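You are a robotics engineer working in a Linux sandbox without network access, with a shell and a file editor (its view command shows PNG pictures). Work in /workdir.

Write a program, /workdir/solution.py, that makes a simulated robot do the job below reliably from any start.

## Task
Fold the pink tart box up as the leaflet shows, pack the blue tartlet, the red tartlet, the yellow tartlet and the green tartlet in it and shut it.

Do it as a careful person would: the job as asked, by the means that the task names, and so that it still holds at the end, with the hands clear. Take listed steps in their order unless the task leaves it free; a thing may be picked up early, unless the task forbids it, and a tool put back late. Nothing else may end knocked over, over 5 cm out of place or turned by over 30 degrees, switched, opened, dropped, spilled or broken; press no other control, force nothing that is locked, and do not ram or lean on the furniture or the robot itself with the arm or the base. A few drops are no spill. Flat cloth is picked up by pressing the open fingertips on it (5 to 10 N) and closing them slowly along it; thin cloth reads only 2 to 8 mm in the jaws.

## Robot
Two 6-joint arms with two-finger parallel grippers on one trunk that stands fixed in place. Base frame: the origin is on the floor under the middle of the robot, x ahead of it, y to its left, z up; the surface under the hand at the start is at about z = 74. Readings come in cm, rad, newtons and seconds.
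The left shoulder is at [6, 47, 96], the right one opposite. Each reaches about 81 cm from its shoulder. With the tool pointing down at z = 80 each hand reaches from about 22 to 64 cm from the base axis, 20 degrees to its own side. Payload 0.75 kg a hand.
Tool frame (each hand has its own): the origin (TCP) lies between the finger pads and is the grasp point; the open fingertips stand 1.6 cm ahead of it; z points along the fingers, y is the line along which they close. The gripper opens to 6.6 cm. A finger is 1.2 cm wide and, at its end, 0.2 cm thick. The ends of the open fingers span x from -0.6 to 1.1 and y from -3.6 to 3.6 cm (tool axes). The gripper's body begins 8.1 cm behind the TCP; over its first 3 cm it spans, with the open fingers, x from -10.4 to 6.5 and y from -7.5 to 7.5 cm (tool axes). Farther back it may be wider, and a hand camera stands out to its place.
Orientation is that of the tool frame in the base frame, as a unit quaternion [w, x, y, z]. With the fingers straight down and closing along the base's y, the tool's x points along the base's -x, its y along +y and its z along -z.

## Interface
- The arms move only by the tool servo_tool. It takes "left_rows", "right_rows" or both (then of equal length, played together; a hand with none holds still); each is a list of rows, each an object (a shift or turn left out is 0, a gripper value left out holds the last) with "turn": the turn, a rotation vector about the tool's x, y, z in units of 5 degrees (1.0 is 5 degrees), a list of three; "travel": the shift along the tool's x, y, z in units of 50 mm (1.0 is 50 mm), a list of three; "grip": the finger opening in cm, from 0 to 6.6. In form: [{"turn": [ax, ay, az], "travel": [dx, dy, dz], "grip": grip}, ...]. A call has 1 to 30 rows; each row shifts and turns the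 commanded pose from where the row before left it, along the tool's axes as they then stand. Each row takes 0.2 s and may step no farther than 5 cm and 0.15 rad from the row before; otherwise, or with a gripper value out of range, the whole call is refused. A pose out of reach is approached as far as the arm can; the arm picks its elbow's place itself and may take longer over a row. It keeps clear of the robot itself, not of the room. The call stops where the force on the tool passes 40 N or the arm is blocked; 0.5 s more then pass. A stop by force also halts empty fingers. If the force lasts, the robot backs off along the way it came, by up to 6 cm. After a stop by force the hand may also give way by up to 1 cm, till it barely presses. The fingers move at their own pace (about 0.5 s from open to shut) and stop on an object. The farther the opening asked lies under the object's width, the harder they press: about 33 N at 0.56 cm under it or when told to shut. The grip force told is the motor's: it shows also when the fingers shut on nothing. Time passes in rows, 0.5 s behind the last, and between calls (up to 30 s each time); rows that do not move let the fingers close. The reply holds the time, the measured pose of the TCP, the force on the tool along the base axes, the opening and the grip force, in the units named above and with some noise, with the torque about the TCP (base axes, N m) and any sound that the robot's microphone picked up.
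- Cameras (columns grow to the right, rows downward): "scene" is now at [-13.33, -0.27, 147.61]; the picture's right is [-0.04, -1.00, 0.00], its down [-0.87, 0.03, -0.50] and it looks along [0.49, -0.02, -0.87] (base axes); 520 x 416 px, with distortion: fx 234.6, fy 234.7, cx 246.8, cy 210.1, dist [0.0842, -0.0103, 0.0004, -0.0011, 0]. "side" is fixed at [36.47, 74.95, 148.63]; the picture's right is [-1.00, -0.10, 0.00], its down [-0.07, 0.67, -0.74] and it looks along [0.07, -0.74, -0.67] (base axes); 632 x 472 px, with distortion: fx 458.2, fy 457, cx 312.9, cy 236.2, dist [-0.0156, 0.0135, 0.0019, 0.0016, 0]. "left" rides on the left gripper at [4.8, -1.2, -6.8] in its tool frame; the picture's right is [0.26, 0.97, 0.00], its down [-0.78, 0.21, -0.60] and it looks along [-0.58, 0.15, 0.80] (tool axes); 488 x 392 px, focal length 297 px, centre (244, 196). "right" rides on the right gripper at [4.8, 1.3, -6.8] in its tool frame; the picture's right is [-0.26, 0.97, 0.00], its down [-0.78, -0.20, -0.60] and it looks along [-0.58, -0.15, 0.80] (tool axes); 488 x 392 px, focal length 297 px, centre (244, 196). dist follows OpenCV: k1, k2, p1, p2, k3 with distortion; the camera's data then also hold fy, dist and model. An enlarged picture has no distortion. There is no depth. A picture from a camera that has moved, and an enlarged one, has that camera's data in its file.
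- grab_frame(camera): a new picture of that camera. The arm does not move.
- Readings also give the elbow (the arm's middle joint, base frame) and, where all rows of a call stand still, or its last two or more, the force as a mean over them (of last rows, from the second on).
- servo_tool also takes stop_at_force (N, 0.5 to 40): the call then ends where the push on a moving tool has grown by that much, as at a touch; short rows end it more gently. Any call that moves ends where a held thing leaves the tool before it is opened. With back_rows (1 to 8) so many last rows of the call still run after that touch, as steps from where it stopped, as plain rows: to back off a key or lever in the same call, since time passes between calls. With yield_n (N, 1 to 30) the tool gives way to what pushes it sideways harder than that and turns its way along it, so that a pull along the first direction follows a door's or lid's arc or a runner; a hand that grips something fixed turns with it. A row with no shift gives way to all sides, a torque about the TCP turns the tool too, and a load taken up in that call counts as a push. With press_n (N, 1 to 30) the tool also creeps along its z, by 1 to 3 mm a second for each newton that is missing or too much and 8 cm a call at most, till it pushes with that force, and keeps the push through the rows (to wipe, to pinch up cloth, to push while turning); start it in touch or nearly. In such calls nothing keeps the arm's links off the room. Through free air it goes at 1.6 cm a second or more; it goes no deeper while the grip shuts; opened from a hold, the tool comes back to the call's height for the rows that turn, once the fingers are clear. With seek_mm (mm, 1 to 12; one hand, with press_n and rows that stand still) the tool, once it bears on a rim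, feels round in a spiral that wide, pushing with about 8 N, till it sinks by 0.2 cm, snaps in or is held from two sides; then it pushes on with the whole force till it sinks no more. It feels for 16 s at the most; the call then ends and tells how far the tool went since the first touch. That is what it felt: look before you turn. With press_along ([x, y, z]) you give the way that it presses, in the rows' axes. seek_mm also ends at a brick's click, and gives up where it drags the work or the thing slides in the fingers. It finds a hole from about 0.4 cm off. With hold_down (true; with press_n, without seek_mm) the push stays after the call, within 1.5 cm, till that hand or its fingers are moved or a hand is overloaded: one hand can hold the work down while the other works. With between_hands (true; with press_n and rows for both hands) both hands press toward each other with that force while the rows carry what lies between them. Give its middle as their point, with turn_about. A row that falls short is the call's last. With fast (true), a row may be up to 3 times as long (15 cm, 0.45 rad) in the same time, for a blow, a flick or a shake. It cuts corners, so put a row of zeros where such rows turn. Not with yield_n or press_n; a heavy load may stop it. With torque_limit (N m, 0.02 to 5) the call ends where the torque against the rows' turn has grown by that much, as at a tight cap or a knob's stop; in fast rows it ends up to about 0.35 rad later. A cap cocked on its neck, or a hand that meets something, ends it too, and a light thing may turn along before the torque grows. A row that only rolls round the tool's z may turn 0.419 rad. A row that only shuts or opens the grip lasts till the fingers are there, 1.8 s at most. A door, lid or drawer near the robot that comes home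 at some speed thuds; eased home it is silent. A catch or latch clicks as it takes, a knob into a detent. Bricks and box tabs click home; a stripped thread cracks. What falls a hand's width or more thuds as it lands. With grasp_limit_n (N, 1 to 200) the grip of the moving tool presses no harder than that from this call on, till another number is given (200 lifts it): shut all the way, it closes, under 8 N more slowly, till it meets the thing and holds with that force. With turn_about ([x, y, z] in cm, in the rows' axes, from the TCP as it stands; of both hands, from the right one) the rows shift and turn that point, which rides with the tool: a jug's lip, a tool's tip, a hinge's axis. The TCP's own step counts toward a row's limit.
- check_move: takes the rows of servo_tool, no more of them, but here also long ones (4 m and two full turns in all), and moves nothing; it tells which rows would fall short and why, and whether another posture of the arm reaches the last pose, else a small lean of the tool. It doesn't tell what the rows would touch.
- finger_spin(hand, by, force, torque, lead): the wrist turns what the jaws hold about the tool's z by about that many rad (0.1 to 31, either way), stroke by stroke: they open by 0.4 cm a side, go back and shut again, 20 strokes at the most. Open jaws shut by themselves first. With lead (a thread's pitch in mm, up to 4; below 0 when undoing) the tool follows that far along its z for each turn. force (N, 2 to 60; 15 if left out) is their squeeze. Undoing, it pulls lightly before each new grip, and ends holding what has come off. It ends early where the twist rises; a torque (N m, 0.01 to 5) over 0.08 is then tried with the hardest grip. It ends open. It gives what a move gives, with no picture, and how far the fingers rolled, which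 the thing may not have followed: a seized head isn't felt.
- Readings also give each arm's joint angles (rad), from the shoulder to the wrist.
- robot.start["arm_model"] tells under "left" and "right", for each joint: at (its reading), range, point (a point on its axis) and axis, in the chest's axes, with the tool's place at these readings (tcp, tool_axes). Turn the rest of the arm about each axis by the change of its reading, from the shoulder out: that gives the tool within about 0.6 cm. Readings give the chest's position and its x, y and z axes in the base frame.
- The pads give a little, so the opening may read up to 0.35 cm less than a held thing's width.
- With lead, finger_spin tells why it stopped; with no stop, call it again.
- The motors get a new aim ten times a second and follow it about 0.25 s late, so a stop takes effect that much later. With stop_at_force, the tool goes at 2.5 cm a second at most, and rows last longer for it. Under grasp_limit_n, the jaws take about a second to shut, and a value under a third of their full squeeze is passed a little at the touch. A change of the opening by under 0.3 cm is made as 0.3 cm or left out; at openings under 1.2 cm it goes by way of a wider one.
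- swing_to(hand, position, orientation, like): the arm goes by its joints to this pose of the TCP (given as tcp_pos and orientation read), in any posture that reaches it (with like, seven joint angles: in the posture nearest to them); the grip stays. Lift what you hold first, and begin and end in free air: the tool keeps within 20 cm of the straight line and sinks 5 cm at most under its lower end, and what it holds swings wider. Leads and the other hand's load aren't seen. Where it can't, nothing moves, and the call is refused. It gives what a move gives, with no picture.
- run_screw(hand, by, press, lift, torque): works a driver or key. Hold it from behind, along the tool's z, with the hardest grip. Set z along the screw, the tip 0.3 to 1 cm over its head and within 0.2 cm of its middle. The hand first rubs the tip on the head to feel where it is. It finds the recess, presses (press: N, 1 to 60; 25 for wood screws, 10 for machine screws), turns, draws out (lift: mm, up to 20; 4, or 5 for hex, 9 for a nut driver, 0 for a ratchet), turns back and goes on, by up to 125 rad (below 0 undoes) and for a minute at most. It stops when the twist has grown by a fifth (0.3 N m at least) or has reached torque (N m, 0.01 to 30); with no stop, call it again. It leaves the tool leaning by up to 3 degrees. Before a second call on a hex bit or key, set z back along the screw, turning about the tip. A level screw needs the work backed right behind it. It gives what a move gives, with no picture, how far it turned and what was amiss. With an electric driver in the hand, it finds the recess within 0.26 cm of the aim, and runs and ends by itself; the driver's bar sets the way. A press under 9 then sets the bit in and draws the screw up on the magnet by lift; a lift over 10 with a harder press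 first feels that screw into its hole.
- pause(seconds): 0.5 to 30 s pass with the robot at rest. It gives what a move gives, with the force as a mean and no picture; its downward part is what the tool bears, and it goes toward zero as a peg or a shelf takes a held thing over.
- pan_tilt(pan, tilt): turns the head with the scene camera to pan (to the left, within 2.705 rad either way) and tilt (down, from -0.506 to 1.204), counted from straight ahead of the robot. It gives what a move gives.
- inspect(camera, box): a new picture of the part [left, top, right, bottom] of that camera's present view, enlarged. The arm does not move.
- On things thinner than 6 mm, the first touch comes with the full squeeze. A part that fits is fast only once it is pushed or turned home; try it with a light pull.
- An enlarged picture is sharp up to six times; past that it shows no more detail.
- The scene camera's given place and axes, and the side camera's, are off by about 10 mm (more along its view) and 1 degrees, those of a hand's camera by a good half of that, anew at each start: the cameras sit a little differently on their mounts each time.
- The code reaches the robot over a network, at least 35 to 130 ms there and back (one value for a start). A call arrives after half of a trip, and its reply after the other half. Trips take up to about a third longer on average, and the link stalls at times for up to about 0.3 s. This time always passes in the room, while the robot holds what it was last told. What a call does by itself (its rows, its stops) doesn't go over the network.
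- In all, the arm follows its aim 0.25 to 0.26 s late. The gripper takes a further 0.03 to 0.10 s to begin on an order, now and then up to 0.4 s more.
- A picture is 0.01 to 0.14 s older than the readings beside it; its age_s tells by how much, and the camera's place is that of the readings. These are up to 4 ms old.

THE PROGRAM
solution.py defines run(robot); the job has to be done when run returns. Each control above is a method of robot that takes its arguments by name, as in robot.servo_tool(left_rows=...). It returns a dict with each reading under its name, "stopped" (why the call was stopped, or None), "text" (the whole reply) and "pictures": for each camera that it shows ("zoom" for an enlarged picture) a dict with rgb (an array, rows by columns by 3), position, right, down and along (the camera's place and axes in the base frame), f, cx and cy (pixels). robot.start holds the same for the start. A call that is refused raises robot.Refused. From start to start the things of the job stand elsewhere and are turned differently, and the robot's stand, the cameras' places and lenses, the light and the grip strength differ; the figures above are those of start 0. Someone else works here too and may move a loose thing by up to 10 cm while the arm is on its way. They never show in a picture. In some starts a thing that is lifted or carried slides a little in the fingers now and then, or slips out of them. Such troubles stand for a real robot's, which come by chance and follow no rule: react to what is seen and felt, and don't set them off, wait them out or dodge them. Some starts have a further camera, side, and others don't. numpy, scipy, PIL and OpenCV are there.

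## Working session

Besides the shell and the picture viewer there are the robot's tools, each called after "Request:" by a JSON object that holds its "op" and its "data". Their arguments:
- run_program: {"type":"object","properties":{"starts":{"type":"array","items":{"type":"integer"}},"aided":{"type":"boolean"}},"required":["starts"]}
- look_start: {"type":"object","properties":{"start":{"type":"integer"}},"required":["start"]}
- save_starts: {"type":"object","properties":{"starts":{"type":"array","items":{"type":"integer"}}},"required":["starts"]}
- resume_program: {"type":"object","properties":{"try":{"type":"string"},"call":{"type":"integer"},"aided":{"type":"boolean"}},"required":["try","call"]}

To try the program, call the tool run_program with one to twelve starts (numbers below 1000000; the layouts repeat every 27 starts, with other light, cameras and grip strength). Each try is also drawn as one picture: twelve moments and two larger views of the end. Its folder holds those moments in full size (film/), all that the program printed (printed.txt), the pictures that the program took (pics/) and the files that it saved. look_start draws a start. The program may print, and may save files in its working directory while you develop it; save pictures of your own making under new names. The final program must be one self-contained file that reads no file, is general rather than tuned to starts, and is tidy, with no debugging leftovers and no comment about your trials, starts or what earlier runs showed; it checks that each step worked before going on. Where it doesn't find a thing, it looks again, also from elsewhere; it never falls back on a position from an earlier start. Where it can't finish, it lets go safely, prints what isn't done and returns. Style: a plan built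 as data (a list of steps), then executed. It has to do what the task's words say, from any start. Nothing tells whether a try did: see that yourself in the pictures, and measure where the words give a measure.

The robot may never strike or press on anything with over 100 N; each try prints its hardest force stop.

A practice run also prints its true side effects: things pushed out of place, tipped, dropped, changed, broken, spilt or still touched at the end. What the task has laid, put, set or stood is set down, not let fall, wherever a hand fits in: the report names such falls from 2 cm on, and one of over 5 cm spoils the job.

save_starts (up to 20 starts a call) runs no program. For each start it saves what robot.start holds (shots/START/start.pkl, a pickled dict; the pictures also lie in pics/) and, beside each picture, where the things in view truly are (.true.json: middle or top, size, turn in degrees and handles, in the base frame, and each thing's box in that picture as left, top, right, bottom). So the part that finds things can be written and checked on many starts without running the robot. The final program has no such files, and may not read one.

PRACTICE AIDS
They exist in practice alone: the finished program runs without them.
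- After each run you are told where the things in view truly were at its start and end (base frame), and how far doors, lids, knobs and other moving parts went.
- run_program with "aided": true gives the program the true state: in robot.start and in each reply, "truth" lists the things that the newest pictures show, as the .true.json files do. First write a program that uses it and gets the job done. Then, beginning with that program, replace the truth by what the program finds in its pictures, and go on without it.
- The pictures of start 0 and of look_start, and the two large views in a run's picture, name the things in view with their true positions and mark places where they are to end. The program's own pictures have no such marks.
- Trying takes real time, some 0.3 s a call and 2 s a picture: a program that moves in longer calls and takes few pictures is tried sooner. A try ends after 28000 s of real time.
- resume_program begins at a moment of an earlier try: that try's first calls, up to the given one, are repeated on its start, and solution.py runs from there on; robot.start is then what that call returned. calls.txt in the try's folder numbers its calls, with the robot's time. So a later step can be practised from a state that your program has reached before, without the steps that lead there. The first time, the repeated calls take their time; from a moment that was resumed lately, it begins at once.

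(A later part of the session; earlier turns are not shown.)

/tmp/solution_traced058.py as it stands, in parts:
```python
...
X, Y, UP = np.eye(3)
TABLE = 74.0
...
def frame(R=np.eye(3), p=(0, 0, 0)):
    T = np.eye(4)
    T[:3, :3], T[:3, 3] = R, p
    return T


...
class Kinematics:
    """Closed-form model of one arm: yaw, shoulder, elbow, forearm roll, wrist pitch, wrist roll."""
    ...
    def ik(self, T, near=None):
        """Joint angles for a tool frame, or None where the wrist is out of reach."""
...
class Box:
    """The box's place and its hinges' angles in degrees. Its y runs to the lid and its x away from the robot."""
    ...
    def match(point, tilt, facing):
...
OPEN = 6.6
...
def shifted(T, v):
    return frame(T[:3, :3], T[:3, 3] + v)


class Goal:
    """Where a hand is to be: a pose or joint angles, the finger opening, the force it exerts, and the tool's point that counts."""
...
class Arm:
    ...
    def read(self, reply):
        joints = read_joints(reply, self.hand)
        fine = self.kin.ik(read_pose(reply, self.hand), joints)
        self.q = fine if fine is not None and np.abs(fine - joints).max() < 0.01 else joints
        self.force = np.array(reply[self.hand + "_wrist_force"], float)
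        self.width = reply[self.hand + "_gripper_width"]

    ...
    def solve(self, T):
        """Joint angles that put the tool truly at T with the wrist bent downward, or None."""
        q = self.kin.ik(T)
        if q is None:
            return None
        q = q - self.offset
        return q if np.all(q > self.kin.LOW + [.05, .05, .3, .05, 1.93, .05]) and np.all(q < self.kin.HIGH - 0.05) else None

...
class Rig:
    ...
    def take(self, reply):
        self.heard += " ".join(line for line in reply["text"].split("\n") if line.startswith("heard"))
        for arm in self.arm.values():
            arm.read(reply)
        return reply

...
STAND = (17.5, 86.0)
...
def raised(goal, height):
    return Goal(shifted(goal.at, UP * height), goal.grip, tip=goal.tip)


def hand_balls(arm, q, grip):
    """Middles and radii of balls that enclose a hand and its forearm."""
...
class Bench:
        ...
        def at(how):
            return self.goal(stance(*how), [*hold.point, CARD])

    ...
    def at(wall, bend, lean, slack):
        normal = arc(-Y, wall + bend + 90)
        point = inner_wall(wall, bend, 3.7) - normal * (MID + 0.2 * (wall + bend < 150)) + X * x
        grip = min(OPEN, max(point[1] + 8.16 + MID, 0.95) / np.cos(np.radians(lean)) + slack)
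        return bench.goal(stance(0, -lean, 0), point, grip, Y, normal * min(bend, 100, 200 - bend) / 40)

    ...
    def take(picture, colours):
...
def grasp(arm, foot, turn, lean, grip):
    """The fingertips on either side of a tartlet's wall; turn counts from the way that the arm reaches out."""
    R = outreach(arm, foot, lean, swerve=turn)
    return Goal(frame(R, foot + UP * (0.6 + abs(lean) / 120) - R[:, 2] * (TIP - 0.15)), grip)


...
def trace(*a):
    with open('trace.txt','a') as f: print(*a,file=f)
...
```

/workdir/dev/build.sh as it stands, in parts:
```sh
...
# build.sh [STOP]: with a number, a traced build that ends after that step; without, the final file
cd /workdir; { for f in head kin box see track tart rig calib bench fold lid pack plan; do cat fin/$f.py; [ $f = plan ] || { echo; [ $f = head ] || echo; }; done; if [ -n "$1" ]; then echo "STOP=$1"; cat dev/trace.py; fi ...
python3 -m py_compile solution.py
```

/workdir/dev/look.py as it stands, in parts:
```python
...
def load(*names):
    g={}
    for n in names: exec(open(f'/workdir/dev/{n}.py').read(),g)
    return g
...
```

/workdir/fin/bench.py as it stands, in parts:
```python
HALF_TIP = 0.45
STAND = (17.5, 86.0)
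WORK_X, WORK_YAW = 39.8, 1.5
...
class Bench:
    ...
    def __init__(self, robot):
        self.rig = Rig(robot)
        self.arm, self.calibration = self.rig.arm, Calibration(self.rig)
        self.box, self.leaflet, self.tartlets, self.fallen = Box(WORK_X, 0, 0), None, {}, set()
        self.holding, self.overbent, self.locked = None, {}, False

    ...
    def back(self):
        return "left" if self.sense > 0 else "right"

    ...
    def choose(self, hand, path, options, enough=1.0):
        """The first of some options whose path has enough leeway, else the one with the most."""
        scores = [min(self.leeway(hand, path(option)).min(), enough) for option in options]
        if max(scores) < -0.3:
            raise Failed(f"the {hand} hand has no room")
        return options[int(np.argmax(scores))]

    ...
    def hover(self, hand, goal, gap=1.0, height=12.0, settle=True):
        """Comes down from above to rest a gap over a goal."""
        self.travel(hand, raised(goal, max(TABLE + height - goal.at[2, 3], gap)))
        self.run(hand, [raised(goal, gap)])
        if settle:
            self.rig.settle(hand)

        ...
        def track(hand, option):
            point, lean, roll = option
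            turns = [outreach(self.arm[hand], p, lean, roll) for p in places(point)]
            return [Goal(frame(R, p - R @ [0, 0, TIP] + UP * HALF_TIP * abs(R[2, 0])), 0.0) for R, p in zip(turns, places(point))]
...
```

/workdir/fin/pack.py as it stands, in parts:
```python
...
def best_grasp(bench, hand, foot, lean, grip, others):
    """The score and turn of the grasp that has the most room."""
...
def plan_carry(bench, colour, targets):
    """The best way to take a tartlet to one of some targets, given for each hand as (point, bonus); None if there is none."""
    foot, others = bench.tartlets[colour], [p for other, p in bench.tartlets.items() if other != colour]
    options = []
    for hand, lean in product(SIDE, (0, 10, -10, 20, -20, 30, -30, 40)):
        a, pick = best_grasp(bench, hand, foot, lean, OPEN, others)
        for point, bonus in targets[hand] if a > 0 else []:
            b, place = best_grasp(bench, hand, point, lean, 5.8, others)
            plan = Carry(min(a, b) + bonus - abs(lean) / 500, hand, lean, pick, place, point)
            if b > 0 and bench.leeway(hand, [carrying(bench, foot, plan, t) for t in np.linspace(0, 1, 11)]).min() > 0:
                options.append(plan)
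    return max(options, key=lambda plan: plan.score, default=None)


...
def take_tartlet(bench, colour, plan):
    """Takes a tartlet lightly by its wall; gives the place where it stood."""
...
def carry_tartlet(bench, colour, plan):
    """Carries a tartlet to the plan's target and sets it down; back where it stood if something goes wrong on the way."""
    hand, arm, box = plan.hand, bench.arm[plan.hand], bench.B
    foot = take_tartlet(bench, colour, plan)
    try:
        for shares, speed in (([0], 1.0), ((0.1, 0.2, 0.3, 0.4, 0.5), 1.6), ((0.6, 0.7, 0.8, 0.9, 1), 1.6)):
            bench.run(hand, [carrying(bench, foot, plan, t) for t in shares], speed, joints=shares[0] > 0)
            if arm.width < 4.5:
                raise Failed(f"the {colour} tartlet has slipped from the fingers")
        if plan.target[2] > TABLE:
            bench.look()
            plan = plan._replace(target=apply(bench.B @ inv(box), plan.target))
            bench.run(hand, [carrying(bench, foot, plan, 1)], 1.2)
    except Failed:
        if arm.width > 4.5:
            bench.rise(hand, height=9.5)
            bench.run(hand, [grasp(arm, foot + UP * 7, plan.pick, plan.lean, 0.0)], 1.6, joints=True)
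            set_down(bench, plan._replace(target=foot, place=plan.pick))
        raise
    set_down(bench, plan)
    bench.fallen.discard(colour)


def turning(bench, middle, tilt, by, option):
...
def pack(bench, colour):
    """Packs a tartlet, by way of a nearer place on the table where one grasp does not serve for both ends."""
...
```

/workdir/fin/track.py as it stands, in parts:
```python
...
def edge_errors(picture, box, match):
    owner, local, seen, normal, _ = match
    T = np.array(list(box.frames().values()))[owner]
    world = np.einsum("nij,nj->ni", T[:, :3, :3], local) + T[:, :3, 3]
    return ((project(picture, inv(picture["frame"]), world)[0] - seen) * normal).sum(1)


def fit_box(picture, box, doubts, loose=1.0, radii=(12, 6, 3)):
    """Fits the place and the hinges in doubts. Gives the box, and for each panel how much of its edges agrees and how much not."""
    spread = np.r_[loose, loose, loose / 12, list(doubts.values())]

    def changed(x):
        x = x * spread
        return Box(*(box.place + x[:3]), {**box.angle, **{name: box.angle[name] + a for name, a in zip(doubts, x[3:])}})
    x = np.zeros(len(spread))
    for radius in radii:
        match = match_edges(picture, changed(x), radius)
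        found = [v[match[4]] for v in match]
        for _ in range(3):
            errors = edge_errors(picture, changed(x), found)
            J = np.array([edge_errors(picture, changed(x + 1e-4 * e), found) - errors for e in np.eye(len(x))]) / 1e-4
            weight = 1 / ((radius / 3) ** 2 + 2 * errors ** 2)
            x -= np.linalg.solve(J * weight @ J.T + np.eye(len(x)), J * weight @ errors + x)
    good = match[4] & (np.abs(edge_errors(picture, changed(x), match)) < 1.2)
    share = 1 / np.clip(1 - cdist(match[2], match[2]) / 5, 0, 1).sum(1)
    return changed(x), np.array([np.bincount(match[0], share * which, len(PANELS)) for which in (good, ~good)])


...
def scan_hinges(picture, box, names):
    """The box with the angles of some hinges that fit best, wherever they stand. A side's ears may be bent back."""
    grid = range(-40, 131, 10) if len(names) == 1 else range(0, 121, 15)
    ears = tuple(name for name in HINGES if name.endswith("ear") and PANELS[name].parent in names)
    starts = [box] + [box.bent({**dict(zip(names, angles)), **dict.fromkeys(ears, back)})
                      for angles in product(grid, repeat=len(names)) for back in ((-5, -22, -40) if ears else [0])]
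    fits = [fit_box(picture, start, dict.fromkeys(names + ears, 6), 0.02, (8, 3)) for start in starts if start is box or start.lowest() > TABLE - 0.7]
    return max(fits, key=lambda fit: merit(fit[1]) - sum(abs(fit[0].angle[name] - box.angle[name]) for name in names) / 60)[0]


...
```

```bash
cd /workdir; cp /tmp/solution_traced058.py solution.py; cat > /tmp/pb.py <<'EOF'
import pickle,re,sys
src=''.join(open(f'/workdir/fin/{f}.py').read()+'\n' for f in 'head kin box see track tart rig calib bench'.split()); exec(src)
from collections import Counter
D=pickle.load(open('/workdir/runs/059_start7/probe.pkl','rb'))
print(Counter(re.sub(r'[\d.]+','N',d[4])[:140] for d in D).most_common(12))
class A: pass
rows=[]
for hand,R,y,z,t in D:
    m=re.search(r"fall short: row 3 \(row 3: the arm would meet the robot's body; short by ([\d.]+) cm and ([\d.]+) rad",t)
    if not m: continue
    x=12+float(m[1]); a=A(); a.kin=Kinematics(hand); a.offset=np.zeros(6); a.hand=hand
    q=a.kin.ik(frame(R,[x,y,z]))
    if q is None: continue
    here,r=hand_balls(a,q,6.6); d=np.maximum(here[:,0]-STAND[0],here[:,2]-STAND[1])-r
    i=d.argmin(); rows.append((d[i],hand,x,y,z,i,*here[i],float(m[2]),q))
rows.sort(key=lambda r:r[0])
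print(len(rows))
for r in rows[::5]+rows[-25:]: print('%.1f %s tcp %.1f %.1f %.1f ball %d at %.1f %.1f %.1f rad %.2f'%r[:10],np.round(r[10],2))
EOF
python3 /tmp/pb.py
```

```text
[("right hand would fall short: row N (row N: the arm would meet the robot's body; short by N cm and N rad; no clear posture reaches the last p", 200), ("left hand would fall short: row N (row N: the arm would meet the robot's body; short by N cm and N rad; no clear posture reaches the last po", 117), ('every row is in reach', 59), ('right hand would fall short: row N, N, N (row N: joint N at its end (N is at the shoulder); short by N cm and N rad; no clear posture reache', 14), ('left hand would fall short: row N, N, N (row N: joint N at its end (N is at the shoulder); short by N cm and N rad; no clear posture reaches', 7), ('right hand would fall short: row N, N, N (row N: the arm would meet the other arm; short by N cm and N rad; no clear posture reaches the las', 5), ('right hand would fall short: row N, N, N (row N: joint N at its end (N is at the shoulder); short by N cm and N rad; another posture of the ', 4), ('right hand would fall short: row N, N (row N: joint N at its end (N is at the shoulder); short by N cm and N rad; no clear posture reaches t', 2), ('right hand would fall short: row N, N (row N: the arm is stretched; short by N cm and N rad; no clear posture reaches the last pose from her', 2), ('left hand would fall short: row N, N (row N: the arm is stretched; short by N cm and N rad; no clear posture reaches the last pose from here', 1), ('right hand would fall short: row N (row N: the arm would meet the other arm; short by N cm and N rad; no clear posture reaches the last pose', 1), ("right hand would fall short: row N (row N: the arm would meet the robot's body; short by N cm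 and N rad; another posture of the arm reaches ", 1)]
318
-4.4 right tcp 17.7 -61.5 81.6 ball 11 at 15.3 -67.8 83.3 rad 0.00 [-1.25  0.16  2.47  0.4   1.   -1.19]
-3.1 right tcp 29.5 -23.1 77.5 ball 5 at 17.5 -15.2 85.3 rad 0.00 [ 1.02  0.39  2.19 -0.64  0.68 -1.02]
-2.7 left tcp 23.8 35.6 82.1 ball 8 at 15.2 33.1 85.2 rad 0.00 [ 1.18 -0.03  2.86 -1.4   0.67  2.63]
-2.3 left tcp 25.7 12.8 78.6 ball 0 at 17.4 10.7 84.4 rad 0.00 [ 1.23  0.46  1.98 -0.54  0.75  0.32]
-2.1 right tcp 23.6 2.4 77.8 ball 4 at 17.6 -1.9 85.1 rad 0.00 [ 1.15  0.63  1.76  0.68  0.34 -1.03]
-1.9 right tcp 25.7 -59.3 76.2 ball 0 at 17.8 -63.7 81.1 rad 0.00 [-0.94  0.26  2.65  1.23  0.47 -1.05]
-1.8 right tcp 21.0 -32.4 81.0 ball 8 at 12.9 -31.9 86.1 rad 0.00 [ 1.14 -0.1   2.82 -1.15  0.43  2.12]
-1.8 right tcp 22.3 -42.4 76.6 ball 8 at 17.6 -41.7 84.9 rad 0.00 [0.27 0.1  2.74 0.02 0.36 0.13]
-1.7 left tcp 20.7 5.9 83.5 ball 12 at 17.2 3.6 85.1 rad 0.00 [ 1.37  0.3   2.11 -0.88  0.41  1.38]
-1.6 right tcp 22.8 -23.4 82.5 ball 11 at 17.2 -22.2 86.6 rad 0.00 [ 1.21  0.4   2.02 -0.39  1.25  2.68]
-1.5 right tcp 24.8 -37.0 81.2 ball 4 at 18.2 -31.0 86.3 rad 0.00 [ 0.89  0.01  2.65 -0.75  0.65  0.7 ]
-1.5 right tcp 25.2 -33.3 77.7 ball 4 at 18.2 -29.9 84.5 rad 0.00 [ 0.8   0.14  2.6  -0.62  0.39  0.25]
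-1.4 left tcp 28.1 19.4 76.1 ball 10 at 18.7 13.1 88.8 rad 0.00 [ 1.27  0.61  2.02 -0.88  0.98  2.54]
-1.3 left tcp 23.9 29.3 76.8 ball 0 at 18.4 31.6 85.2 rad 0.00 [ 0.76  0.22  2.49  0.06  0.43 -1.22]
-1.3 left tcp 23.1 55.7 80.7 ball 11 at 18.4 54.2 85.7 rad 0.00 [-0.4  -0.08  2.68 -0.13  0.53 -1.62]
-1.3 left tcp 22.3 47.3 77.1 ball 8 at 18.1 43.3 84.7 rad 0.00 [ 0.21  0.09  2.75 -0.45  0.43  0.88]
-1.2 right tcp 19.2 -27.6 82.2 ball 11 at 17.8 -22.6 87.0 rad 0.00 [ 1.23 -0.05  2.61 -0.58  0.56 -1.39]
-1.2 right tcp 21.8 -27.9 76.1 ball 8 at 18.2 -31.7 84.1 rad 0.00 [ 0.62  0.26  2.55  0.85  0.44 -0.7 ]
-1.2 left tcp 22.2 35.9 81.3 ball 11 at 18.5 39.4 86.1 rad 0.00 [ 0.34 -0.06  2.66  0.44  0.63 -2.1 ]
-1.1 left tcp 26.0 58.9 75.9 ball 5 at 18.0 51.3 88.0 rad 0.00 [-0.3   0.26  2.55 -0.67  0.46 -2.38]
-1.0 left tcp 18.4 18.9 83.9 ball 12 at 17.9 22.7 86.2 rad 0.00 [ 1.18  0.19  2.14 -0.04  0.94 -1.8 ]
-1.0 right tcp 21.4 -36.0 84.0 ball 14 at 17.9 -33.9 85.8 rad 0.00 [ 0.62 -0.22  2.64 -0.    0.72 -0.4 ]
-1.0 right tcp 21.3 -17.8 82.9 ball 14 at 17.9 -18.1 85.8 rad 0.00 [ 0.95  0.31  2.02  0.27  1.03 -0.88]
-0.9 left tcp 23.3 54.0 81.1 ball 13 at 18.8 56.5 85.8 rad 0.00 [-0.44 -0.13  2.71  0.1   0.52  0.54]
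-0.9 right tcp 23.7 -42.2 82.1 ball 11 at 18.8 -44.5 86.5 rad 0.00 [-0.24 -0.06  2.71  0.71  0.75  0.74]
-0.9 left tcp 22.5 9.6 80.2 ball 11 at 18.8 7.8 85.9 rad 0.00 [ 1.08  0.46  1.85  0.2   0.84 -0.16]
-0.9 right tcp 22.0 -46.5 79.1 ball 8 at 18.0 -49.8 87.0 rad 0.00 [-0.27  0.05  2.69  0.41  0.65 -1.05]
-0.8 left tcp 18.4 14.4 82.8 ball 13 at 18.9 8.1 86.0 rad 0.00 [ 1.25  0.43  1.83 -0.08  1.21 -1.77]
-0.8 right tcp 20.1 -13.4 82.5 ball 14 at 18.1 -16.2 85.4 rad 0.00 [ 1.14  0.46  1.79  0.06  1.19 -1.4 ]
-0.8 right tcp 24.8 -5.8 77.6 ball 4 at 18.9 -3.9 85.9 rad 0.00 [ 1.15  0.55  1.8  -0.03  0.63  0.12]
-0.7 left tcp 23.3 27.8 78.6 ball 4 at 18.3 25.9 87.5 rad 0.00 [0.78 0.18 2.43 0.13 0.56 2.61]
-0.7 right tcp 23.3 -16.6 79.5 ball 13 at 19.0 -15.0 84.7 rad 0.00 [ 1.02  0.34  2.1   0.08  0.72 -0.24]
-0.7 right tcp 24.6 -54.0 79.4 ball 4 at 18.3 -53.5 87.5 rad 0.00 [-0.6   0.04  2.65  0.46  0.55 -2.17]
-0.6 right tcp 24.8 -34.2 75.8 ball 8 at 18.8 -33.7 83.2 rad 0.00 [ 0.65  0.2   2.64 -0.28  0.21  0.8 ]
-0.5 left tcp 19.5 36.4 84.6 ball 12 at 18.4 32.2 85.7 rad 0.00 [ 0.83 -0.25  2.65 -0.19  0.84  0.7 ]
-0.5 right tcp 24.0 -38.9 81.4 ball 11 at 19.2 -41.5 85.8 rad 0.00 [-0.07 -0.01  2.71  0.83  0.69  0.74]
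-0.4 left tcp 24.2 38.5 76.9 ball 4 at 19.3 42.6 84.9 rad 0.00 [0.42 0.11 2.7  0.05 0.28 1.25]
-0.4 left tcp 21.6 30.0 80.8 ball 11 at 19.3 30.5 87.4 rad 0.00 [ 0.66  0.25  2.29  0.22  1.01 -1.26]
-0.4 right tcp 20.2 -60.5 80.5 ball 11 at 19.3 -58.7 87.2 rad 0.00 [-0.87  0.23  2.36  0.13  1.02  1.72]
-0.4 right tcp 27.2 -14.8 76.6 ball 8 at 19.0 -14.0 81.4 rad 0.00 [ 1.21  0.46  2.15 -0.97  0.54  2.01]
-0.3 right tcp 22.0 -60.6 80.7 ball 11 at 19.4 -55.7 85.0 rad 0.00 [-0.23  0.12  2.58 -0.74  0.79  2.55]
-0.3 right tcp 13.4 -32.5 85.3 ball 12 at 14.5 -36.5 87.1 rad 0.00 [ 1.3  -0.47  2.8  -0.25  0.71  1.13]
-0.3 right tcp 21.7 -54.5 79.3 ball 11 at 19.4 -52.4 85.6 rad 0.00 [-0.52  0.13  2.54  0.09  0.79  1.71]
-0.2 right tcp 22.7 -41.4 77.1 ball 4 at 19.5 -48.0 84.3 rad 0.00 [-0.15  0.27  2.6   0.65  0.72 -2.81]
-0.1 right tcp 24.1 -60.6 77.2 ball 4 at 19.6 -56.9 85.7 rad 0.00 [-0.64  0.17  2.56  0.    0.43 -1.54]
-0.1 right tcp 24.8 -44.9 81.6 ball 13 at 19.6 -42.9 85.9 rad 0.00 [ 0.19 -0.19  2.76 -0.17  0.46 -0.86]
-0.1 right tcp 22.0 -12.0 77.4 ball 5 at 20.0 -23.4 89.0 rad 0.00 [0.94 0.49 1.99 0.6  0.76 2.66]
0.0 right tcp 19.5 -56.3 82.5 ball 14 at 18.9 -53.1 85.6 rad 0.00 [-0.82 -0.04  2.59  0.23  0.9  -1.18]
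0.1 right tcp 21.0 -14.4 80.8 ball 0 at 19.8 -22.9 86.4 rad 0.00 [1.07 0.21 2.33 0.48 0.28 0.77]
0.1 right tcp 27.4 -49.2 77.9 ball 5 at 17.1 -43.2 89.2 rad 0.00 [ 0.29  0.22  2.57 -0.75  0.65 -2.14]
0.1 left tcp 20.4 51.6 85.7 ball 12 at 18.5 47.9 87.5 rad 0.00 [-0.36 -0.47  2.76  0.05  0.82 -0.85]
0.2 left tcp 20.8 30.4 81.0 ball 13 at 19.9 35.7 85.5 rad 0.00 [0.5  0.13 2.49 0.54 0.82 0.66]
0.2 right tcp 15.6 -59.6 83.9 ball 12 at 13.1 -59.8 87.6 rad 0.00 [-0.53  0.03  2.53 -0.34  1.09  1.21]
0.3 right tcp 22.6 -25.2 77.3 ball 8 at 19.7 -22.0 85.8 rad 0.00 [0.85 0.25 2.39 0.2  0.52 1.23]
0.4 right tcp 22.0 -40.7 86.1 ball 14 at 17.9 -40.0 87.8 rad 0.00 [ 0.01 -0.46  2.79  0.47  0.76 -1.57]
0.5 right tcp 19.9 -19.6 76.9 ball 14 at 19.4 -23.8 78.2 rad 0.00 [ 0.71  0.54  2.13  0.77  1.   -2.63]
0.6 left tcp 21.2 29.8 76.7 ball 14 at 19.5 30.1 80.8 rad 0.00 [0.59 0.57 2.11 0.31 1.19 1.77]
0.6 right tcp 19.9 -54.6 79.1 ball 8 at 19.1 -53.6 88.5 rad 0.00 [-0.26  0.2   2.53 -0.25  0.88 -0.21]
0.9 left tcp 20.8 43.9 81.0 ball 14 at 19.8 47.9 82.6 rad 0.00 [-0.04  0.1   2.55  0.23  0.95  0.24]
1.3 left tcp 23.2 47.9 83.1 ball 13 at 21.0 43.6 88.1 rad 0.00 [-0.08 -0.27  2.74  0.03  0.64  2.61]
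3.7 right tcp 20.1 -49.5 89.4 ball 14 at 17.0 -46.8 91.1 rad 0.00 [ 0.08 -0.46  2.62 -0.2   1.14 -0.77]
4.6 right tcp 19.1 -47.0 92.7 ball 12 at 15.9 -50.1 92.0 rad 0.00 [-0.93 -0.86  2.79  0.57  1.34 -0.31]
7.8 left tcp 16.4 43.8 93.4 ball 12 at 12.4 44.5 95.2 rad 0.00 [ 0.13 -0.84  2.65  0.09  1.33 -1.59]
12.6 left tcp 13.6 46.0 98.3 ball 12 at 9.9 44.1 100.0 rad 0.00 [-0.39 -1.09  2.57  0.19  1.63 -1.38]
1.1 left tcp 24.3 40.4 89.6 ball 12 at 20.0 40.8 88.5 rad 0.00 [ 0.77 -0.8   2.93 -0.8   0.6  -0.3 ]
1.2 right tcp 23.5 -41.6 77.2 ball 7 at 21.8 -40.9 90.2 rad 0.00 [ 0.22  0.12  2.65  0.16  0.48 -2.68]
1.3 left tcp 23.2 47.9 83.1 ball 13 at 21.0 43.6 88.1 rad 0.00 [-0.08 -0.27  2.74  0.03  0.64  2.61]
2.1 left tcp 14.0 60.1 87.8 ball 12 at 14.0 55.9 89.5 rad 0.00 [-0.81 -0.4   2.64 -0.18  1.03 -0.8 ]
3.1 left tcp 19.9 41.9 89.2 ball 12 at 16.1 43.9 90.5 rad 0.00 [-0.44 -0.24  2.66  0.58  1.27 -2.56]
3.3 left tcp 20.1 52.1 88.9 ball 12 at 18.1 48.5 90.7 rad 0.00 [-0.1  -0.38  2.59 -0.2   1.14 -0.63]
3.3 left tcp 20.9 49.0 87.5 ball 12 at 17.8 48.8 90.7 rad 0.00 [-0.11 -0.17  2.5  -0.02  1.21 -1.6 ]
3.7 right tcp 20.1 -49.5 89.4 ball 14 at 17.0 -46.8 91.1 rad 0.00 [ 0.08 -0.46  2.62 -0.2   1.14 -0.77]
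3.9 left tcp 14.7 36.0 89.6 ball 12 at 18.8 35.3 91.3 rad 0.00 [ 0.41 -0.7   2.77  0.39  1.06  1.48]
4.0 right tcp 18.5 -53.9 89.1 ball 14 at 22.9 -53.2 88.4 rad 0.00 [-0.22 -0.14  2.47 -0.21  1.35  1.28]
4.0 left tcp 20.0 48.5 89.2 ball 12 at 16.8 50.7 91.4 rad 0.00 [-0.02 -0.52  2.65 -0.07  1.09 -2.16]
4.0 left tcp 23.9 57.5 83.2 ball 11 at 23.7 60.3 89.6 rad 0.00 [-0.18 -0.14  2.68 -0.61  0.66 -2.75]
4.6 right tcp 19.1 -47.0 92.7 ball 12 at 15.9 -50.1 92.0 rad 0.00 [-0.93 -0.86  2.79  0.57  1.34 -0.31]
5.8 right tcp 16.3 -54.3 91.5 ball 12 at 14.5 -50.6 93.2 rad 0.00 [-1.22 -0.83  2.76  0.39  1.22  1.49]
5.8 left tcp 18.8 42.1 91.9 ball 12 at 20.8 38.3 93.2 rad 0.00 [ 1.33 -0.52  2.74 -0.61  1.37  2.35]
5.9 left tcp 15.5 42.8 91.7 ball 14 at 16.1 46.9 93.3 rad 0.00 [ 0.32 -0.85  2.71  0.05  1.27  0.15]
6.6 left tcp 16.3 55.9 92.2 ball 12 at 14.0 52.4 94.0 rad 0.00 [-0.33 -0.58  2.6  -0.27  1.28 -0.95]
7.8 left tcp 16.4 43.8 93.4 ball 12 at 12.4 44.5 95.2 rad 0.00 [ 0.13 -0.84  2.65  0.09  1.33 -1.59]
7.8 left tcp 17.0 47.2 93.7 ball 14 at 21.1 47.9 95.2 rad 0.00 [-0.72 -0.59  2.62  0.36  1.49 -2.43]
8.4 right tcp 12.6 -49.5 97.2 ball 14 at 15.5 -52.6 95.8 rad 0.00 [-0.67 -0.42  2.47  0.11  1.82  1.72]
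8.5 right tcp 12.4 -51.5 95.4 ball 14 at 13.7 -47.2 95.9 rad 0.00 [ 0.15 -0.98  2.66 -0.27  1.6   0.46]
10.4 right tcp 14.8 -43.3 96.1 ball 12 at 18.9 -42.6 97.8 rad 0.00 [-0.21 -0.85  2.6   0.27  1.56 -2.11]
12.6 left tcp 13.6 46.0 98.3 ball 12 at 9.9 44.1 100.0 rad 0.00 [-0.39 -1.09  2.57  0.19  1.63 -1.38]
13.6 right tcp 12.9 -50.2 99.4 ball 12 at 17.0 -51.1 101.0 rad 0.00 [ 0.41 -0.86  2.52 -0.3   1.8  -0.77]
13.7 right tcp 14.5 -50.6 99.6 ball 12 at 18.4 -49.1 101.1 rad 0.00 [ 0.71 -0.94  2.56 -0.44  1.79 -1.05]
```

```bash
cd /workdir; cat > dev/load.py <<'EOF'
"""exec(open('dev/load.py').read()); b=load('058_start7',19): the fin/ code with a snapshot's bench."""
import pickle
exec(''.join(open(f'/workdir/fin/{f}.py').read()+'\n' for f in 'head kin box see track tart rig calib bench fold lid pack plan'.split()))
np.set_printoptions(precision=2,suppress=True,linewidth=200)
def load(run,i):
    U=type('U',(pickle.Unpickler,),dict(persistent_load=lambda s,k:None if k=='robot' else globals()[k]))
    return U(open(f'/workdir/runs/{run}/s{i:02d}.pkl','rb')).load()[3]
EOF
cat > /tmp/a.py <<'EOF'
exec(open('/workdir/dev/load.py').read())
b=load('058_start7',19); arm=b.arm['right']; print(np.degrees(arm.offset))
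foot=np.array([28.75,-51,TABLE]); take=grasp(arm,foot,60,20,OPEN)
sight = Goal(shifted(take.at, -(take.at @ arm.camera)[:3, 2] * 6), OPEN); sight=raised(sight, max(take.at[2, 3] + 4.5 - sight.at[2, 3], 0))
def stand(arm,g,off):
    q=arm.solve(g.at); o=arm.offset; arm.offset=o*off; here,r=hand_balls(arm,q,g.grip); arm.offset=o
    d=np.maximum(here[:,0]-STAND[0],here[:,2]-STAND[1])-r; return d.min().round(2),d.argmin(),here[d.argmin()]
for n,g in (('take',take),('take+8',raised(take,8)),('sight',sight),('sight+2',raised(sight,2)),('sight+4',raised(sight,4))): print(n,stand(arm,g,1),stand(arm,g,0))
b=load('058_start47',14); arm=b.arm['left']; print(np.degrees(arm.offset)); b.box=Box(38.5,-1.8,np.radians(5.6),b.box.angle)
EOF
python3 /tmp/a.py; grep -n "choose" runs/058_start47/trace.txt | sed -n '8,30p' | cut -c1-200; sed -n '555,572p' runs/058_start47/trace.txt | cut -c1-170
```

```text
[ 0.01  0.   -0.17  0.78  0.48 -1.88]
take (np.float64(2.29), np.int64(4), array([ 21.99, -49.73,  84.02])) (np.float64(2.21), np.int64(4), array([ 21.91, -49.68,  84.01]))
take+8 (np.float64(3.34), np.int64(8), array([ 22.74, -56.31,  89.94])) (np.float64(3.15), np.int64(8), array([ 22.55, -56.31,  89.9 ]))
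sight (np.float64(-0.5), np.int64(8), array([ 18.9 , -59.49,  86.44])) (np.float64(-0.72), np.int64(8), array([ 18.68, -59.45,  86.41]))
sight+2 (np.float64(0.04), np.int64(13), array([ 19.74, -52.72,  87.33])) (np.float64(-0.04), np.int64(13), array([ 19.66, -52.72,  87.26]))
sight+4 (np.float64(1.13), np.int64(13), array([ 19.74, -52.72,  89.33])) (np.float64(1.05), np.int64(13), array([ 19.67, -52.73,  89.25]))
[ 0.13  0.01  0.05 -0.09 -0.79 -2.51]
252:   choose (0, 36, -90) [ 1.3  2.6 10.2 10.9 22.   1.4 15.6 12.6]
261:   choose (0, -24, -90) [ 1.9  2.9 11.4  8.8  5.8  1.8 22.3  9. ]
282:   choose (0, -24, -90) [ 1.3  3.2 10.4  8.   4.7  1.8  7.7 10.1]
305:   choose (0, -24, -90) [ 1.4  3.2 10.4  8.   4.7  1.8  7.7 10. ]
325:   choose (0, -24, -90) [ 1.4  3.2 10.5  8.1  4.7  1.8  7.8 10. ]
350:   choose ((0, 1), 10, 0) [ 3.   2.  14.9 19.9 22.7  1.2 21.7  8.7]
356:   choose ((0, 18), 10, 90) [ 1.8  3.1 15.   9.8  2.7  2.8 14.1 14.3]
369:   choose (0, 36, -90) [ 1.6  2.7 10.   9.9 24.6  1.4 22.9  9.5]
379:   choose (0, -24, -90) [ 1.4  3.2 10.4  8.1  4.8  1.8  8.  10.5]
402:   choose (0, -20, -90) [ 2.4  2.4 13.1  6.3 29.2  1.5 24.1  6.5]
413:   choose (0, 24, 90) [ 2.2  1.5 12.7  4.9  3.1  1.8 21.6  4.9]
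434:   choose (0, 24, 90) [ 1.1  2.8 11.4  5.   2.7  1.8  5.5 12.6]
457:   choose (0, 22, 90) [ 2.6  1.8 13.3  4.5 25.4  1.4 22.8  8.7]
466:   choose (0, 0, 0) [ 2.5  2.3 13.2 13.4  2.4  0.7 23.1  6.6]
490:   choose None [ 2.5  2.7 10.3 16.8  1.7  2.5 29.3  8. ]
500:   choose (-30, 15, -90) [ 3.2  1.  12.2 19.5  1.1  3.7  4.7 16.6]
529:   choose (-30, -20, 45) [ 2.   1.5 11.9 15.2 16.9  1.3  8.8 15.9]
540:   choose (32, (0, 30, 90), array([ 7.7 , 23.5 ,  0.14])) [ 0.9  2.6  4.9  9.1  3.5  1.7 24.9  3.8]
571:   choose (32, (0, 30, 90), array([-7.7 , 23.5 ,  0.14])) [ 1.1  3.9  5.1  9.2  0.6  1.7  0.7 16.8]
598:   choose ((0, 1), 10, 0) [ 3.2  1.8 14.9 19.9 21.7  1.2 20.8  9.1]
604:   choose ((0, 18), 10, 90) [ 1.7  3.2 15.   9.8  2.8  2.8 13.8 14.7]
617:   choose (-30, -20, 45) [ 2.2  1.2 12.3 15.8 15.6  1.3  8.2 16.4]
627:   choose (32, (0, 30, 90), array([-7.7 , 23.5 ,  0.14])) [ 1.1  3.8  6.3  9.7  0.8  1.7  4.7 15.1]
#557 crease:1166<action:1988<carry_out:  L 0.9,23.2,1.6 e-0.7,0.0,0.1 g5.56 P3 F6 | fw=162 
#558 insist:990<crease:1167<action:1988  | fw=164 
#559 insist:994<crease:1167<action:1988  L 0.8,23.3,1.4 e-0.7,0.1,-0.1 g5.54 P1 F5 | fw=165 
#560 insist:990<crease:1167<action:1988  |  
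#561 insist:994<crease:1167<action:1988  L 1.0,23.3,1.5 e-0.6,0.2,-0.1 g5.51 P1 F3 | fw=164 
#562 insist:990<crease:1167<action:1988  |  
#563 insist:994<crease:1167<action:1988  L 1.0,23.4,1.4 e-0.6,0.3,-0.2 g5.51 P3 F3 | fw=166 
#564 insist:990<crease:1167<action:1988  | fw=165 
#565 insist:994<crease:1167<action:1988  L 1.2,23.5,1.4 e-0.4,0.3,-0.1 g5.51 P5 F3 | fw=163 
#566 crease:1169<action:1988<carry_out:  L 6.2,23.1,4.8 e-0.3,-0.0,0.1 g5.51 P0 F8 | fw=99 
#567 rise:930<crease:1170<action:1988<c  L 6.3,23.1,13.0 e-0.1,-0.0,0.3 g5.51 P0 F4 |  
#568 look 39.9,-2.2,364.1 v141/5 err 0.16,-0.02,0.1 fw=100  1.0s
13 #530 t1100 rease the far wing  fw=100(99) 39.9,-2.2,364 
#570 look 39.9,-2.2,364.1 v142/7 err 0.15,-0.05,0.1  WRONG ns=94(90) 0.2s
#571 slide:1056<hold:1084<carry_out:185  R -4.1,16.3,1.1 e-0.7,-0.0,0.6 g0.00 P14 F18 | box=38.4,-1.7,6 
#572 look 38.5,-1.8,365.6 v135/6 err 0.13,-0.11,-0.4  WRONG ns=96(90) 0.2s
   choose (32, (0, 30, 90), array([-7.7 , 23.5 ,  0.14])) [ 1.1  3.9  5.1  9.2  0.6  1.7  0.7 16.8]
#573 travel:944<hover:970<pry:1111<crea  L -9.8,23.3,11.0 e0.1,0.1,0.4 g6.13 P0 F5 | box=38.4,-1.8,6 
```

```bash
cd /workdir; python3 - <<'EOF'
import re,glob
rows=[]
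for f in sorted(glob.glob('runs/05[258]_*/trace.txt')):
    for l in open(f):
        m=re.match(r'\s+choose (.*) \[(.*)\]$',l.rstrip())
        if m:
            v=[float(x) for x in m[2].split()]
            if v[6]<3.2: rows.append((v[6],f.split('/')[1],m[1],v))
rows.sort()
for r in rows[:40]: print(r)
print(len(rows))
EOF
```

```text
(0.7, '058_start47', '(32, (0, 30, 90), array([-7.7 , 23.5 ,  0.14]))', [1.1, 3.9, 5.1, 9.2, 0.6, 1.7, 0.7, 16.8])
(2.3, '058_start47', '((0, -4.5), 10, 0)', [1.8, 2.9, 14.9, 19.9, 22.2, 2.8, 2.3, 13.4])
(2.4, '055_start11', '(32, (0, 30, 90), array([-7.7 , 23.5 ,  0.14]))', [0.9, 3.9, 5.1, 9.4, 0.5, 1.7, 2.4, 26.8])
(2.6, '052_start12', '(-35, 20, -90)', [2.8, 1.3, 11.2, 18.8, 1.2, 3.3, 2.6, 36.2])
(2.6, '055_start18', '(-35, 20, -90)', [2.4, 1.5, 11.4, 18.6, 1.2, 3.3, 2.6, 28.4])
(2.6, '055_start6', '(-35, 20, -90)', [2.4, 1.6, 10.9, 19.3, 1.0, 3.3, 2.6, 28.3])
(2.7, '055_start20', '((0, -4.5), 10, 0)', [1.9, 2.9, 14.9, 19.9, 22.3, 2.8, 2.7, 13.6])
(2.7, '058_start22', '(-35, 20, -90)', [2.6, 1.4, 11.1, 19.5, 1.2, 3.3, 2.7, 26.5])
(2.9, '052_start1', '(-35, 20, -90)', [2.4, 1.6, 11.1, 19.6, 1.2, 3.3, 2.9, 28.5])
(3.0, '055_start14', '(-35, 20, -90)', [2.7, 1.3, 11.3, 19.3, 1.1, 3.3, 3.0, 41.9])
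(3.0, '058_start25', '(-35, 20, -90)', [2.7, 1.5, 11.6, 19.4, 1.2, 3.3, 3.0, 30.2])
11
```

```bash
cd /workdir; cat dev/scanset.py; cat dev/look.py; ls -la /tmp/scanset.pkl; grep -h WRONG runs/058_*/trace.txt | sed -E 's/.*WRONG//; s/ [0-9.]+s$//' | tr ' ' '\n' | grep = | sed -E 's/=.*//' | sort | uniq -c | sort -rn
```

```text
"""collects, for every scanning look of traced runs, the edge errors of all hypotheses"""
import sys,re; sys.path.insert(0,'/workdir/dev')
from look import *
from multiprocessing import Pool
cv2.setNumThreads(1)
g=fin(*ALL); short={{'lid':'lid','flap':'flap','front wall':'frw'}.get(k) or ''.join(w[0] for w in k.split()):k for k in g['HINGES']}
def one(run):
    out=[]; b=snapshot(g,f'/workdir/runs/{run}/s05.pkl'); last=None
    for l in open(f'/workdir/runs/{run}/trace.txt'):
        m=re.match(r'#(\d+) look \S+ \S+ err \S+ ([^W]*)(WRONG.*)?',l)
        if not m: continue
        names=tuple(short[k] for k in re.findall(r'(\w+)=',m[2]))
        if not names or len(names)>2 or names==('lid','flap'): continue
        n=int(m[1]); place,true=truth_at(g,run,n); sig=(names,[round(true[k]/4) for k in names])
        if sig==last: continue
        last=sig; est={k:v*(abs(v)>2) for k,v in true.items()}
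        for k,v in re.findall(r'(\w+)=(-?\d+)\(',m[3] or ''):
            if short[k] not in names: est[short[k]]=float(v)
        try: p=zoom(g,b,run,n)
        except Exception as e: continue
        box=g['Box'](*place,est); grid=range(-40,131,10) if len(names)==1 else range(0,121,15)
        ears=tuple(k for k in g['HINGES'] if k.endswith('ear') and g['PANELS'][k].parent in names); H=[]
        for s in [box]+[box.bent({**dict(zip(names,a)),**dict.fromkeys(ears,back)}) for a in g['product'](grid,repeat=len(names)) for back in((-5,-22,-40) if ears else [0])]:
            if s is not box and s.lowest()<74-.7: continue
            f,v=g['fit_box'](p,s,dict.fromkeys(names+ears,6),.02,(8,3)); mm=g['match_edges'](p,f,3); e=np.where(mm[4],np.abs(g['edge_errors'](p,f,mm)),9)
            share=1/np.clip(1-g['cdist'](mm[2],mm[2])/5,0,1).sum(1); H.append((np.array([f.angle[k] for k in names]),np.bincount(np.minimum(e*5,19).astype(int),share,20)))
        out.append((run,n,names,np.array([true[k] for k in names]),H))
    return out
if __name__=='__main__':
    runs=[d.split('/')[-1] for r in sys.argv[1:] for d in sorted(glob.glob(f'/workdir/runs/{r}_*')) if os.path.exists(d+'/s05.pkl')]
    with Pool(2) as P: pickle.dump(sum(P.map(one,runs,1),[]),open('/tmp/scanset.pkl','wb'))
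"""helpers for offline picture work"""
import json,glob,pickle,sys,os,numpy as np,cv2
np.set_printoptions(precision=2,suppress=True,linewidth=200)
def load(*names):
    g={}
    for n in names: exec(open(f'/workdir/dev/{n}.py').read(),g)
    return g
def pic(path):
    p=json.load(open(path.replace('.png','.json'))); p['rgb']=cv2.imread(path)[...,::-1].copy(); return p
def start(n):
    st=pickle.load(open(f'/workdir/shots/{n}/start.pkl','rb')); th={}
    for p in glob.glob(f'/workdir/shots/{n}/pics/*.true.json'):
        for t in json.load(open(p))['things']: th[t['name']]=t
    return st,th
STARTS=sorted(int(s.split('/')[-1]) for s in glob.glob('/workdir/shots/*'))
def sheet(ims,cols,out='/workdir/pics/t.png'):
    ims=list(ims); ims+=[ims[0]*0]*(-len(ims)%cols); cv2.imwrite(out,np.vstack([np.hstack(ims[i:i+cols]) for i in range(0,len(ims),cols)])[...,::-1])
def fin(*names):
    g={}
    for n in names: exec(compile(open(f'/workdir/fin/{n}.py').read(),n,'exec'),g)
    return g
def overlay(g,p,box,k=1.5):
    m=g['match_edges'](p,box,3); e=g['edge_errors'](p,box,m); im=cv2.resize(p['rgb'],None,fx=k,fy=k,interpolation=cv2.INTER_CUBIC)
    for uv,n,f,x in zip(m[2],m[3],m[4],e): cv2.circle(im,tuple(np.round((uv+n*x+.5)*k*8-4).astype(int).tolist()),9,(0,255,0) if f and abs(x)<1.2 else (0,80,255),-1,cv2.LINE_AA,3)
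    return im
def undist(g,p):
    p=dict(p)
    if 'dist' in p:
        K=np.array([[p['f'],0,p['cx']],[0,p.get('fy',p['f']),p['cy']],[0,0,1]]); N=K.copy(); N[1,1]=p['f']; p['rgb']=cv2.undistort(p['rgb'],K,np.array(p.pop('dist')),None,N)
    p['frame']=g['camera_frame'](p); return p
ALL=('head','kin','box','see','track','tart','rig','calib','bench','fold','lid','pack','plan')
def snapshot(g,path):
    return type('U',(pickle.Unpickler,),dict(persistent_load=lambda s,i:None if i=='robot' else g[i]))(open(path,'rb')).load()[3]
def zoom(g,b,run,n):
    calls=[int(l.split()[0]) for l in open(f'/workdir/runs/{run}/calls.txt') if 'inspect' in l]; files=sorted(glob.glob(f'/workdir/runs/{run}/pics/*_zoom.png'),key=lambda f:int(f.split('/')[-1].split('_')[0]))
    i=calls.index(n)-len(calls); p=pic(files[i])
    if p['f']<520: p=pic(files[i-1])
    pass; p['told']=g['camera_frame'](p); p['frame']=b.rig.eye(p); return p
def truth_at(g,run,n):
    """true angles (from the trace) and the estimated place at a look"""
    import re
    short={{'lid':'lid','flap':'flap','front wall':'frw'}.get(k) or ''.join(w[0] for w in k.split()):k for k in g['HINGES']}; ang=dict.fromkeys(g['HINGES'],0.); place=None
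    for l in open(f'/workdir/runs/{run}/trace.txt'):
        m=re.match(r'#(\d+) ',l)
        if not m: continue
        if int(m[1])>n: break
        if ' look ' in l:
            place=np.array(l.split()[2].split(','),float)*(1,1,np.pi/180)
            for k,v in re.findall(r'(\w+)=-?\d+\((-?\d+)\)',l): ang[short[k]]=float(v)
        elif '|' in l:
            for k,v in re.findall(r'(\w+)=(-?\d+)(?= |$)',l.split('|')[1]):
                if k in short: ang[short[k]]=float(v)
    return place,ang
-rw-r--r-- 1 agent agent 2972507 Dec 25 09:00 /tmp/scanset.pkl
    262 nfe
    258 iw
    176 wt
    115 ffe
     40 ns
     33 fbe
     13 flap
      7 fw
      5 nw
      1 lid
      1 fs
      1 bw
```

```bash
cd /workdir; python3 - <<'EOF'
import re
def sub(f,a,b,n=1):
    s=open(f).read(); assert s.count(a)>=1,(f,a); open(f,'w').write(s.replace(a,b) if n==0 else s.replace(a,b,n))
sub('fin/track.py','''    good = match[4] & (np.abs(edge_errors(picture, changed(x), match)) < 1.2)
''','''    good = match[4] * np.interp(np.abs(edge_errors(picture, changed(x), match)), [1, 3], [1, 0])
''')
sub('fin/track.py','for which in (good, ~good)','for which in (good, 1 - good)')
sub('fin/track.py','for name in names) / 60)','for name in names) / 40)')
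sub('fin/bench.py','STAND = (17.5, 86.0)','STAND = (18.1, 86.6)')
sub('fin/bench.py','''self.box, self.leaflet, self.tartlets, self.fallen = Box(WORK_X, 0, 0), None, {}, set()
''','''self.box, self.leaflet = Box(WORK_X, 0, 0), None
        self.tartlets, self.fallen, self.missed = {}, set(), []
''')
sub('fin/pack.py','''    """The best way to take a tartlet to one of some targets, given for each hand as (point, bonus); None if there is none."""
''','''    """The best way to take a tartlet to one of some targets, given for each hand as (point, bonus); None if there is none.
    Ways in which it has been missed before count for less."""
''')
sub('fin/pack.py','''        a, pick = best_grasp(bench, hand, foot, lean, OPEN, others)
''','''        a, pick = best_grasp(bench, hand, foot, lean, OPEN, others)
        cost = abs(lean) / 500 + 0.15 * bench.missed.count((colour, hand, lean))
''')
sub('fin/pack.py','min(a, b) + bonus - abs(lean) / 500','min(a, b) + bonus - cost')
sub('fin/pack.py','''    sight = Goal(shifted(take.at, -(take.at @ arm.camera)[:3, 2] * 6), OPEN)
    bench.hover(hand, raised(sight, max(take.at[2, 3] + 4.5 - sight.at[2, 3], 0)), 0.0, 12.0, settle=False)
''','''    back = -(take.at @ arm.camera)[:3, 2]
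    sights = [Goal(shifted(take.at, back * far + UP * max(4.5 - back[2] * far, 0)), OPEN) for far in (6, 4, 2, 0)]
    bench.hover(hand, bench.choose(hand, lambda sight: [sight, raised(sight, 6)], sights), 0.0, 12.0, settle=False)
''')
sub('fin/pack.py','''    foot = take_tartlet(bench, colour, plan)
    try:''','''    bench.missed.append((colour, hand, plan.lean))
    foot = take_tartlet(bench, colour, plan)
    try:''')
sub('fin/pack.py','''    bench.fallen.discard(colour)
''','''    bench.fallen.discard(colour)
    bench.missed.pop()
''')
EOF
grep -n "look.*nfe=" runs/058_start23/trace.txt runs/058_start47/trace.txt | grep -v "^.*err [^ ]*  WRONG" | cut -c1-170 | head -20; sed -i 's/(log if l.min()<.2 else trace)(.   choose.,how,/(log if l.min()<.2 else trace)("   choose",how.at[:3,3] if isinstance(how,Goal) else how,/' dev/trace.py; grep -n "choose" dev/trace.py | cut -c1-220
```

```text
runs/058_start23/trace.txt:277:#287 look 40.2,-4.0,0.7 v188/35 err -0.34,0.09,0.7 nfe=123 WRONG fbe=-22(-28) nfe=123(92) 1.3s
runs/058_start23/trace.txt:279:#289 look 40.2,-4.0,0.8 v207/35 err -0.33,0.11,0.8 nfe=-2 WRONG fbe=-22(-28) nfe=-2(92) 1.0s
runs/058_start23/trace.txt:280:#290 look 40.2,-4.0,0.8 v209/33 err -0.32,0.10,0.8 nfe=-2 WRONG fbe=-22(-28) nfe=-2(92) 1.0s
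runs/058_start23/trace.txt:281:#291 look 40.2,-4.0,0.8 v206/36 err -0.33,0.10,0.8 nfe=-2 WRONG fbe=-22(-28) nfe=-2(92) 1.0s
runs/058_start23/trace.txt:298:#306 look 40.2,-4.0,0.8 v197/30 err -0.31,0.11,0.8 nfe=-2 WRONG fbe=-22(-28) nfe=-2(93) 1.0s
runs/058_start23/trace.txt:300:#308 look 40.2,-4.0,0.9 v210/32 err -0.31,0.10,0.9 nfe=-2 WRONG fbe=-22(-28) nfe=-2(93) 1.0s
runs/058_start23/trace.txt:301:#309 look 40.2,-4.0,0.9 v209/34 err -0.32,0.09,0.9 nfe=-2 WRONG fbe=-22(-28) nfe=-2(93) 0.9s
runs/058_start23/trace.txt:302:#310 look 40.2,-4.0,0.9 v209/34 err -0.31,0.10,0.9 nfe=-2 WRONG fbe=-22(-28) nfe=-2(93) 0.9s
runs/058_start23/trace.txt:321:#327 look 40.2,-3.9,1.2 v196/26 err -0.35,0.05,1.2 nfe=95 WRONG fbe=-22(-28) 1.1s
runs/058_start23/trace.txt:350:#354 look 39.7,-3.5,1.2 v222/19 err -0.36,0.07,1.2 fbe=92 WRONG nfe=99(93) 1.0s
runs/058_start23/trace.txt:367:#370 look 39.8,-3.6,0.8 v191/15 err -0.36,0.08,0.8 nbe=91 WRONG nfe=99(93) 1.4s
runs/058_start23/trace.txt:710:#701 look 39.2,-3.4,-3.1 v173/9 err -0.32,0.17,0.9 bw=18 lid=10 WRONG wt=79(94) iw=93(86) ffe=94(90) nfe=95(90) 4.0s
runs/058_start23/trace.txt:721:#714 look 39.3,-3.4,-3.1 v108/8 err -0.30,0.22,0.9 lid=56 flap=58 WRONG wt=79(94) iw=93(86) ffe=94(90) nfe=95(90) 2.5s
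runs/058_start23/trace.txt:734:#727 look 39.6,-4.0,-2.7 v143/6 err -0.30,0.20,1.3 bw=89 lid=94 WRONG wt=79(93) nfe=95(90) iw=93(87) ffe=94(90) 4.0s
runs/058_start23/trace.txt:735:#728 look 39.6,-4.0,-2.7 v146/4 err -0.29,0.19,1.3 flap=90 WRONG wt=79(93) nfe=95(90) iw=93(87) flap=90(85) ffe=94(90) 1.0s
runs/058_start47/trace.txt:298:#315 look 38.6,-3.6,363.1 v198/27 err 0.20,-0.09,0.1 nfe=-2 WRONG nfe=-2(92) 1.0s
runs/058_start47/trace.txt:300:#317 look 38.6,-3.6,363.2 v214/29 err 0.16,-0.00,0.2 nfe=-2 WRONG nfe=-2(92) 1.0s
runs/058_start47/trace.txt:301:#318 look 38.6,-3.6,363.2 v214/30 err 0.17,-0.01,0.2 nfe=-2 WRONG nfe=-2(92) 0.9s
runs/058_start47/trace.txt:302:#319 look 38.5,-3.6,363.2 v216/27 err 0.15,-0.01,0.2 nfe=-2 WRONG nfe=-2(92) 1.0s
runs/058_start47/trace.txt:318:#333 look 38.5,-3.6,363.5 v200/26 err 0.12,-0.10,0.5 nfe=-2 WRONG nfe=-2(93) 0.9s
41:_play,_wait,_look,_choose,_adjust,_plan,_sight,_find=Rig.play,Rig.wait,Bench.look,Bench.choose,Calibration.adjust,plan_carry,sight_tartlet,find_tartlets
54:def w_choose(b,hand,path,options,*a):
55:    try: how=_choose(b,hand,path,options,*a)
57:    l=b.leeway(hand,path(how)); (log if l.min()<.2 else trace)("   choose",how.at[:3,3] if isinstance(how,Goal) else how,l.round(1)); return how
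69:Rig.play,Rig.wait,Bench.look,Bench.choose,Calibration.adjust,plan_carry,sight_tartlet,find_tartlets=w_play,w_wait,w_look,w_choose,w_adjust,w_plan,w_sight,w_find
```

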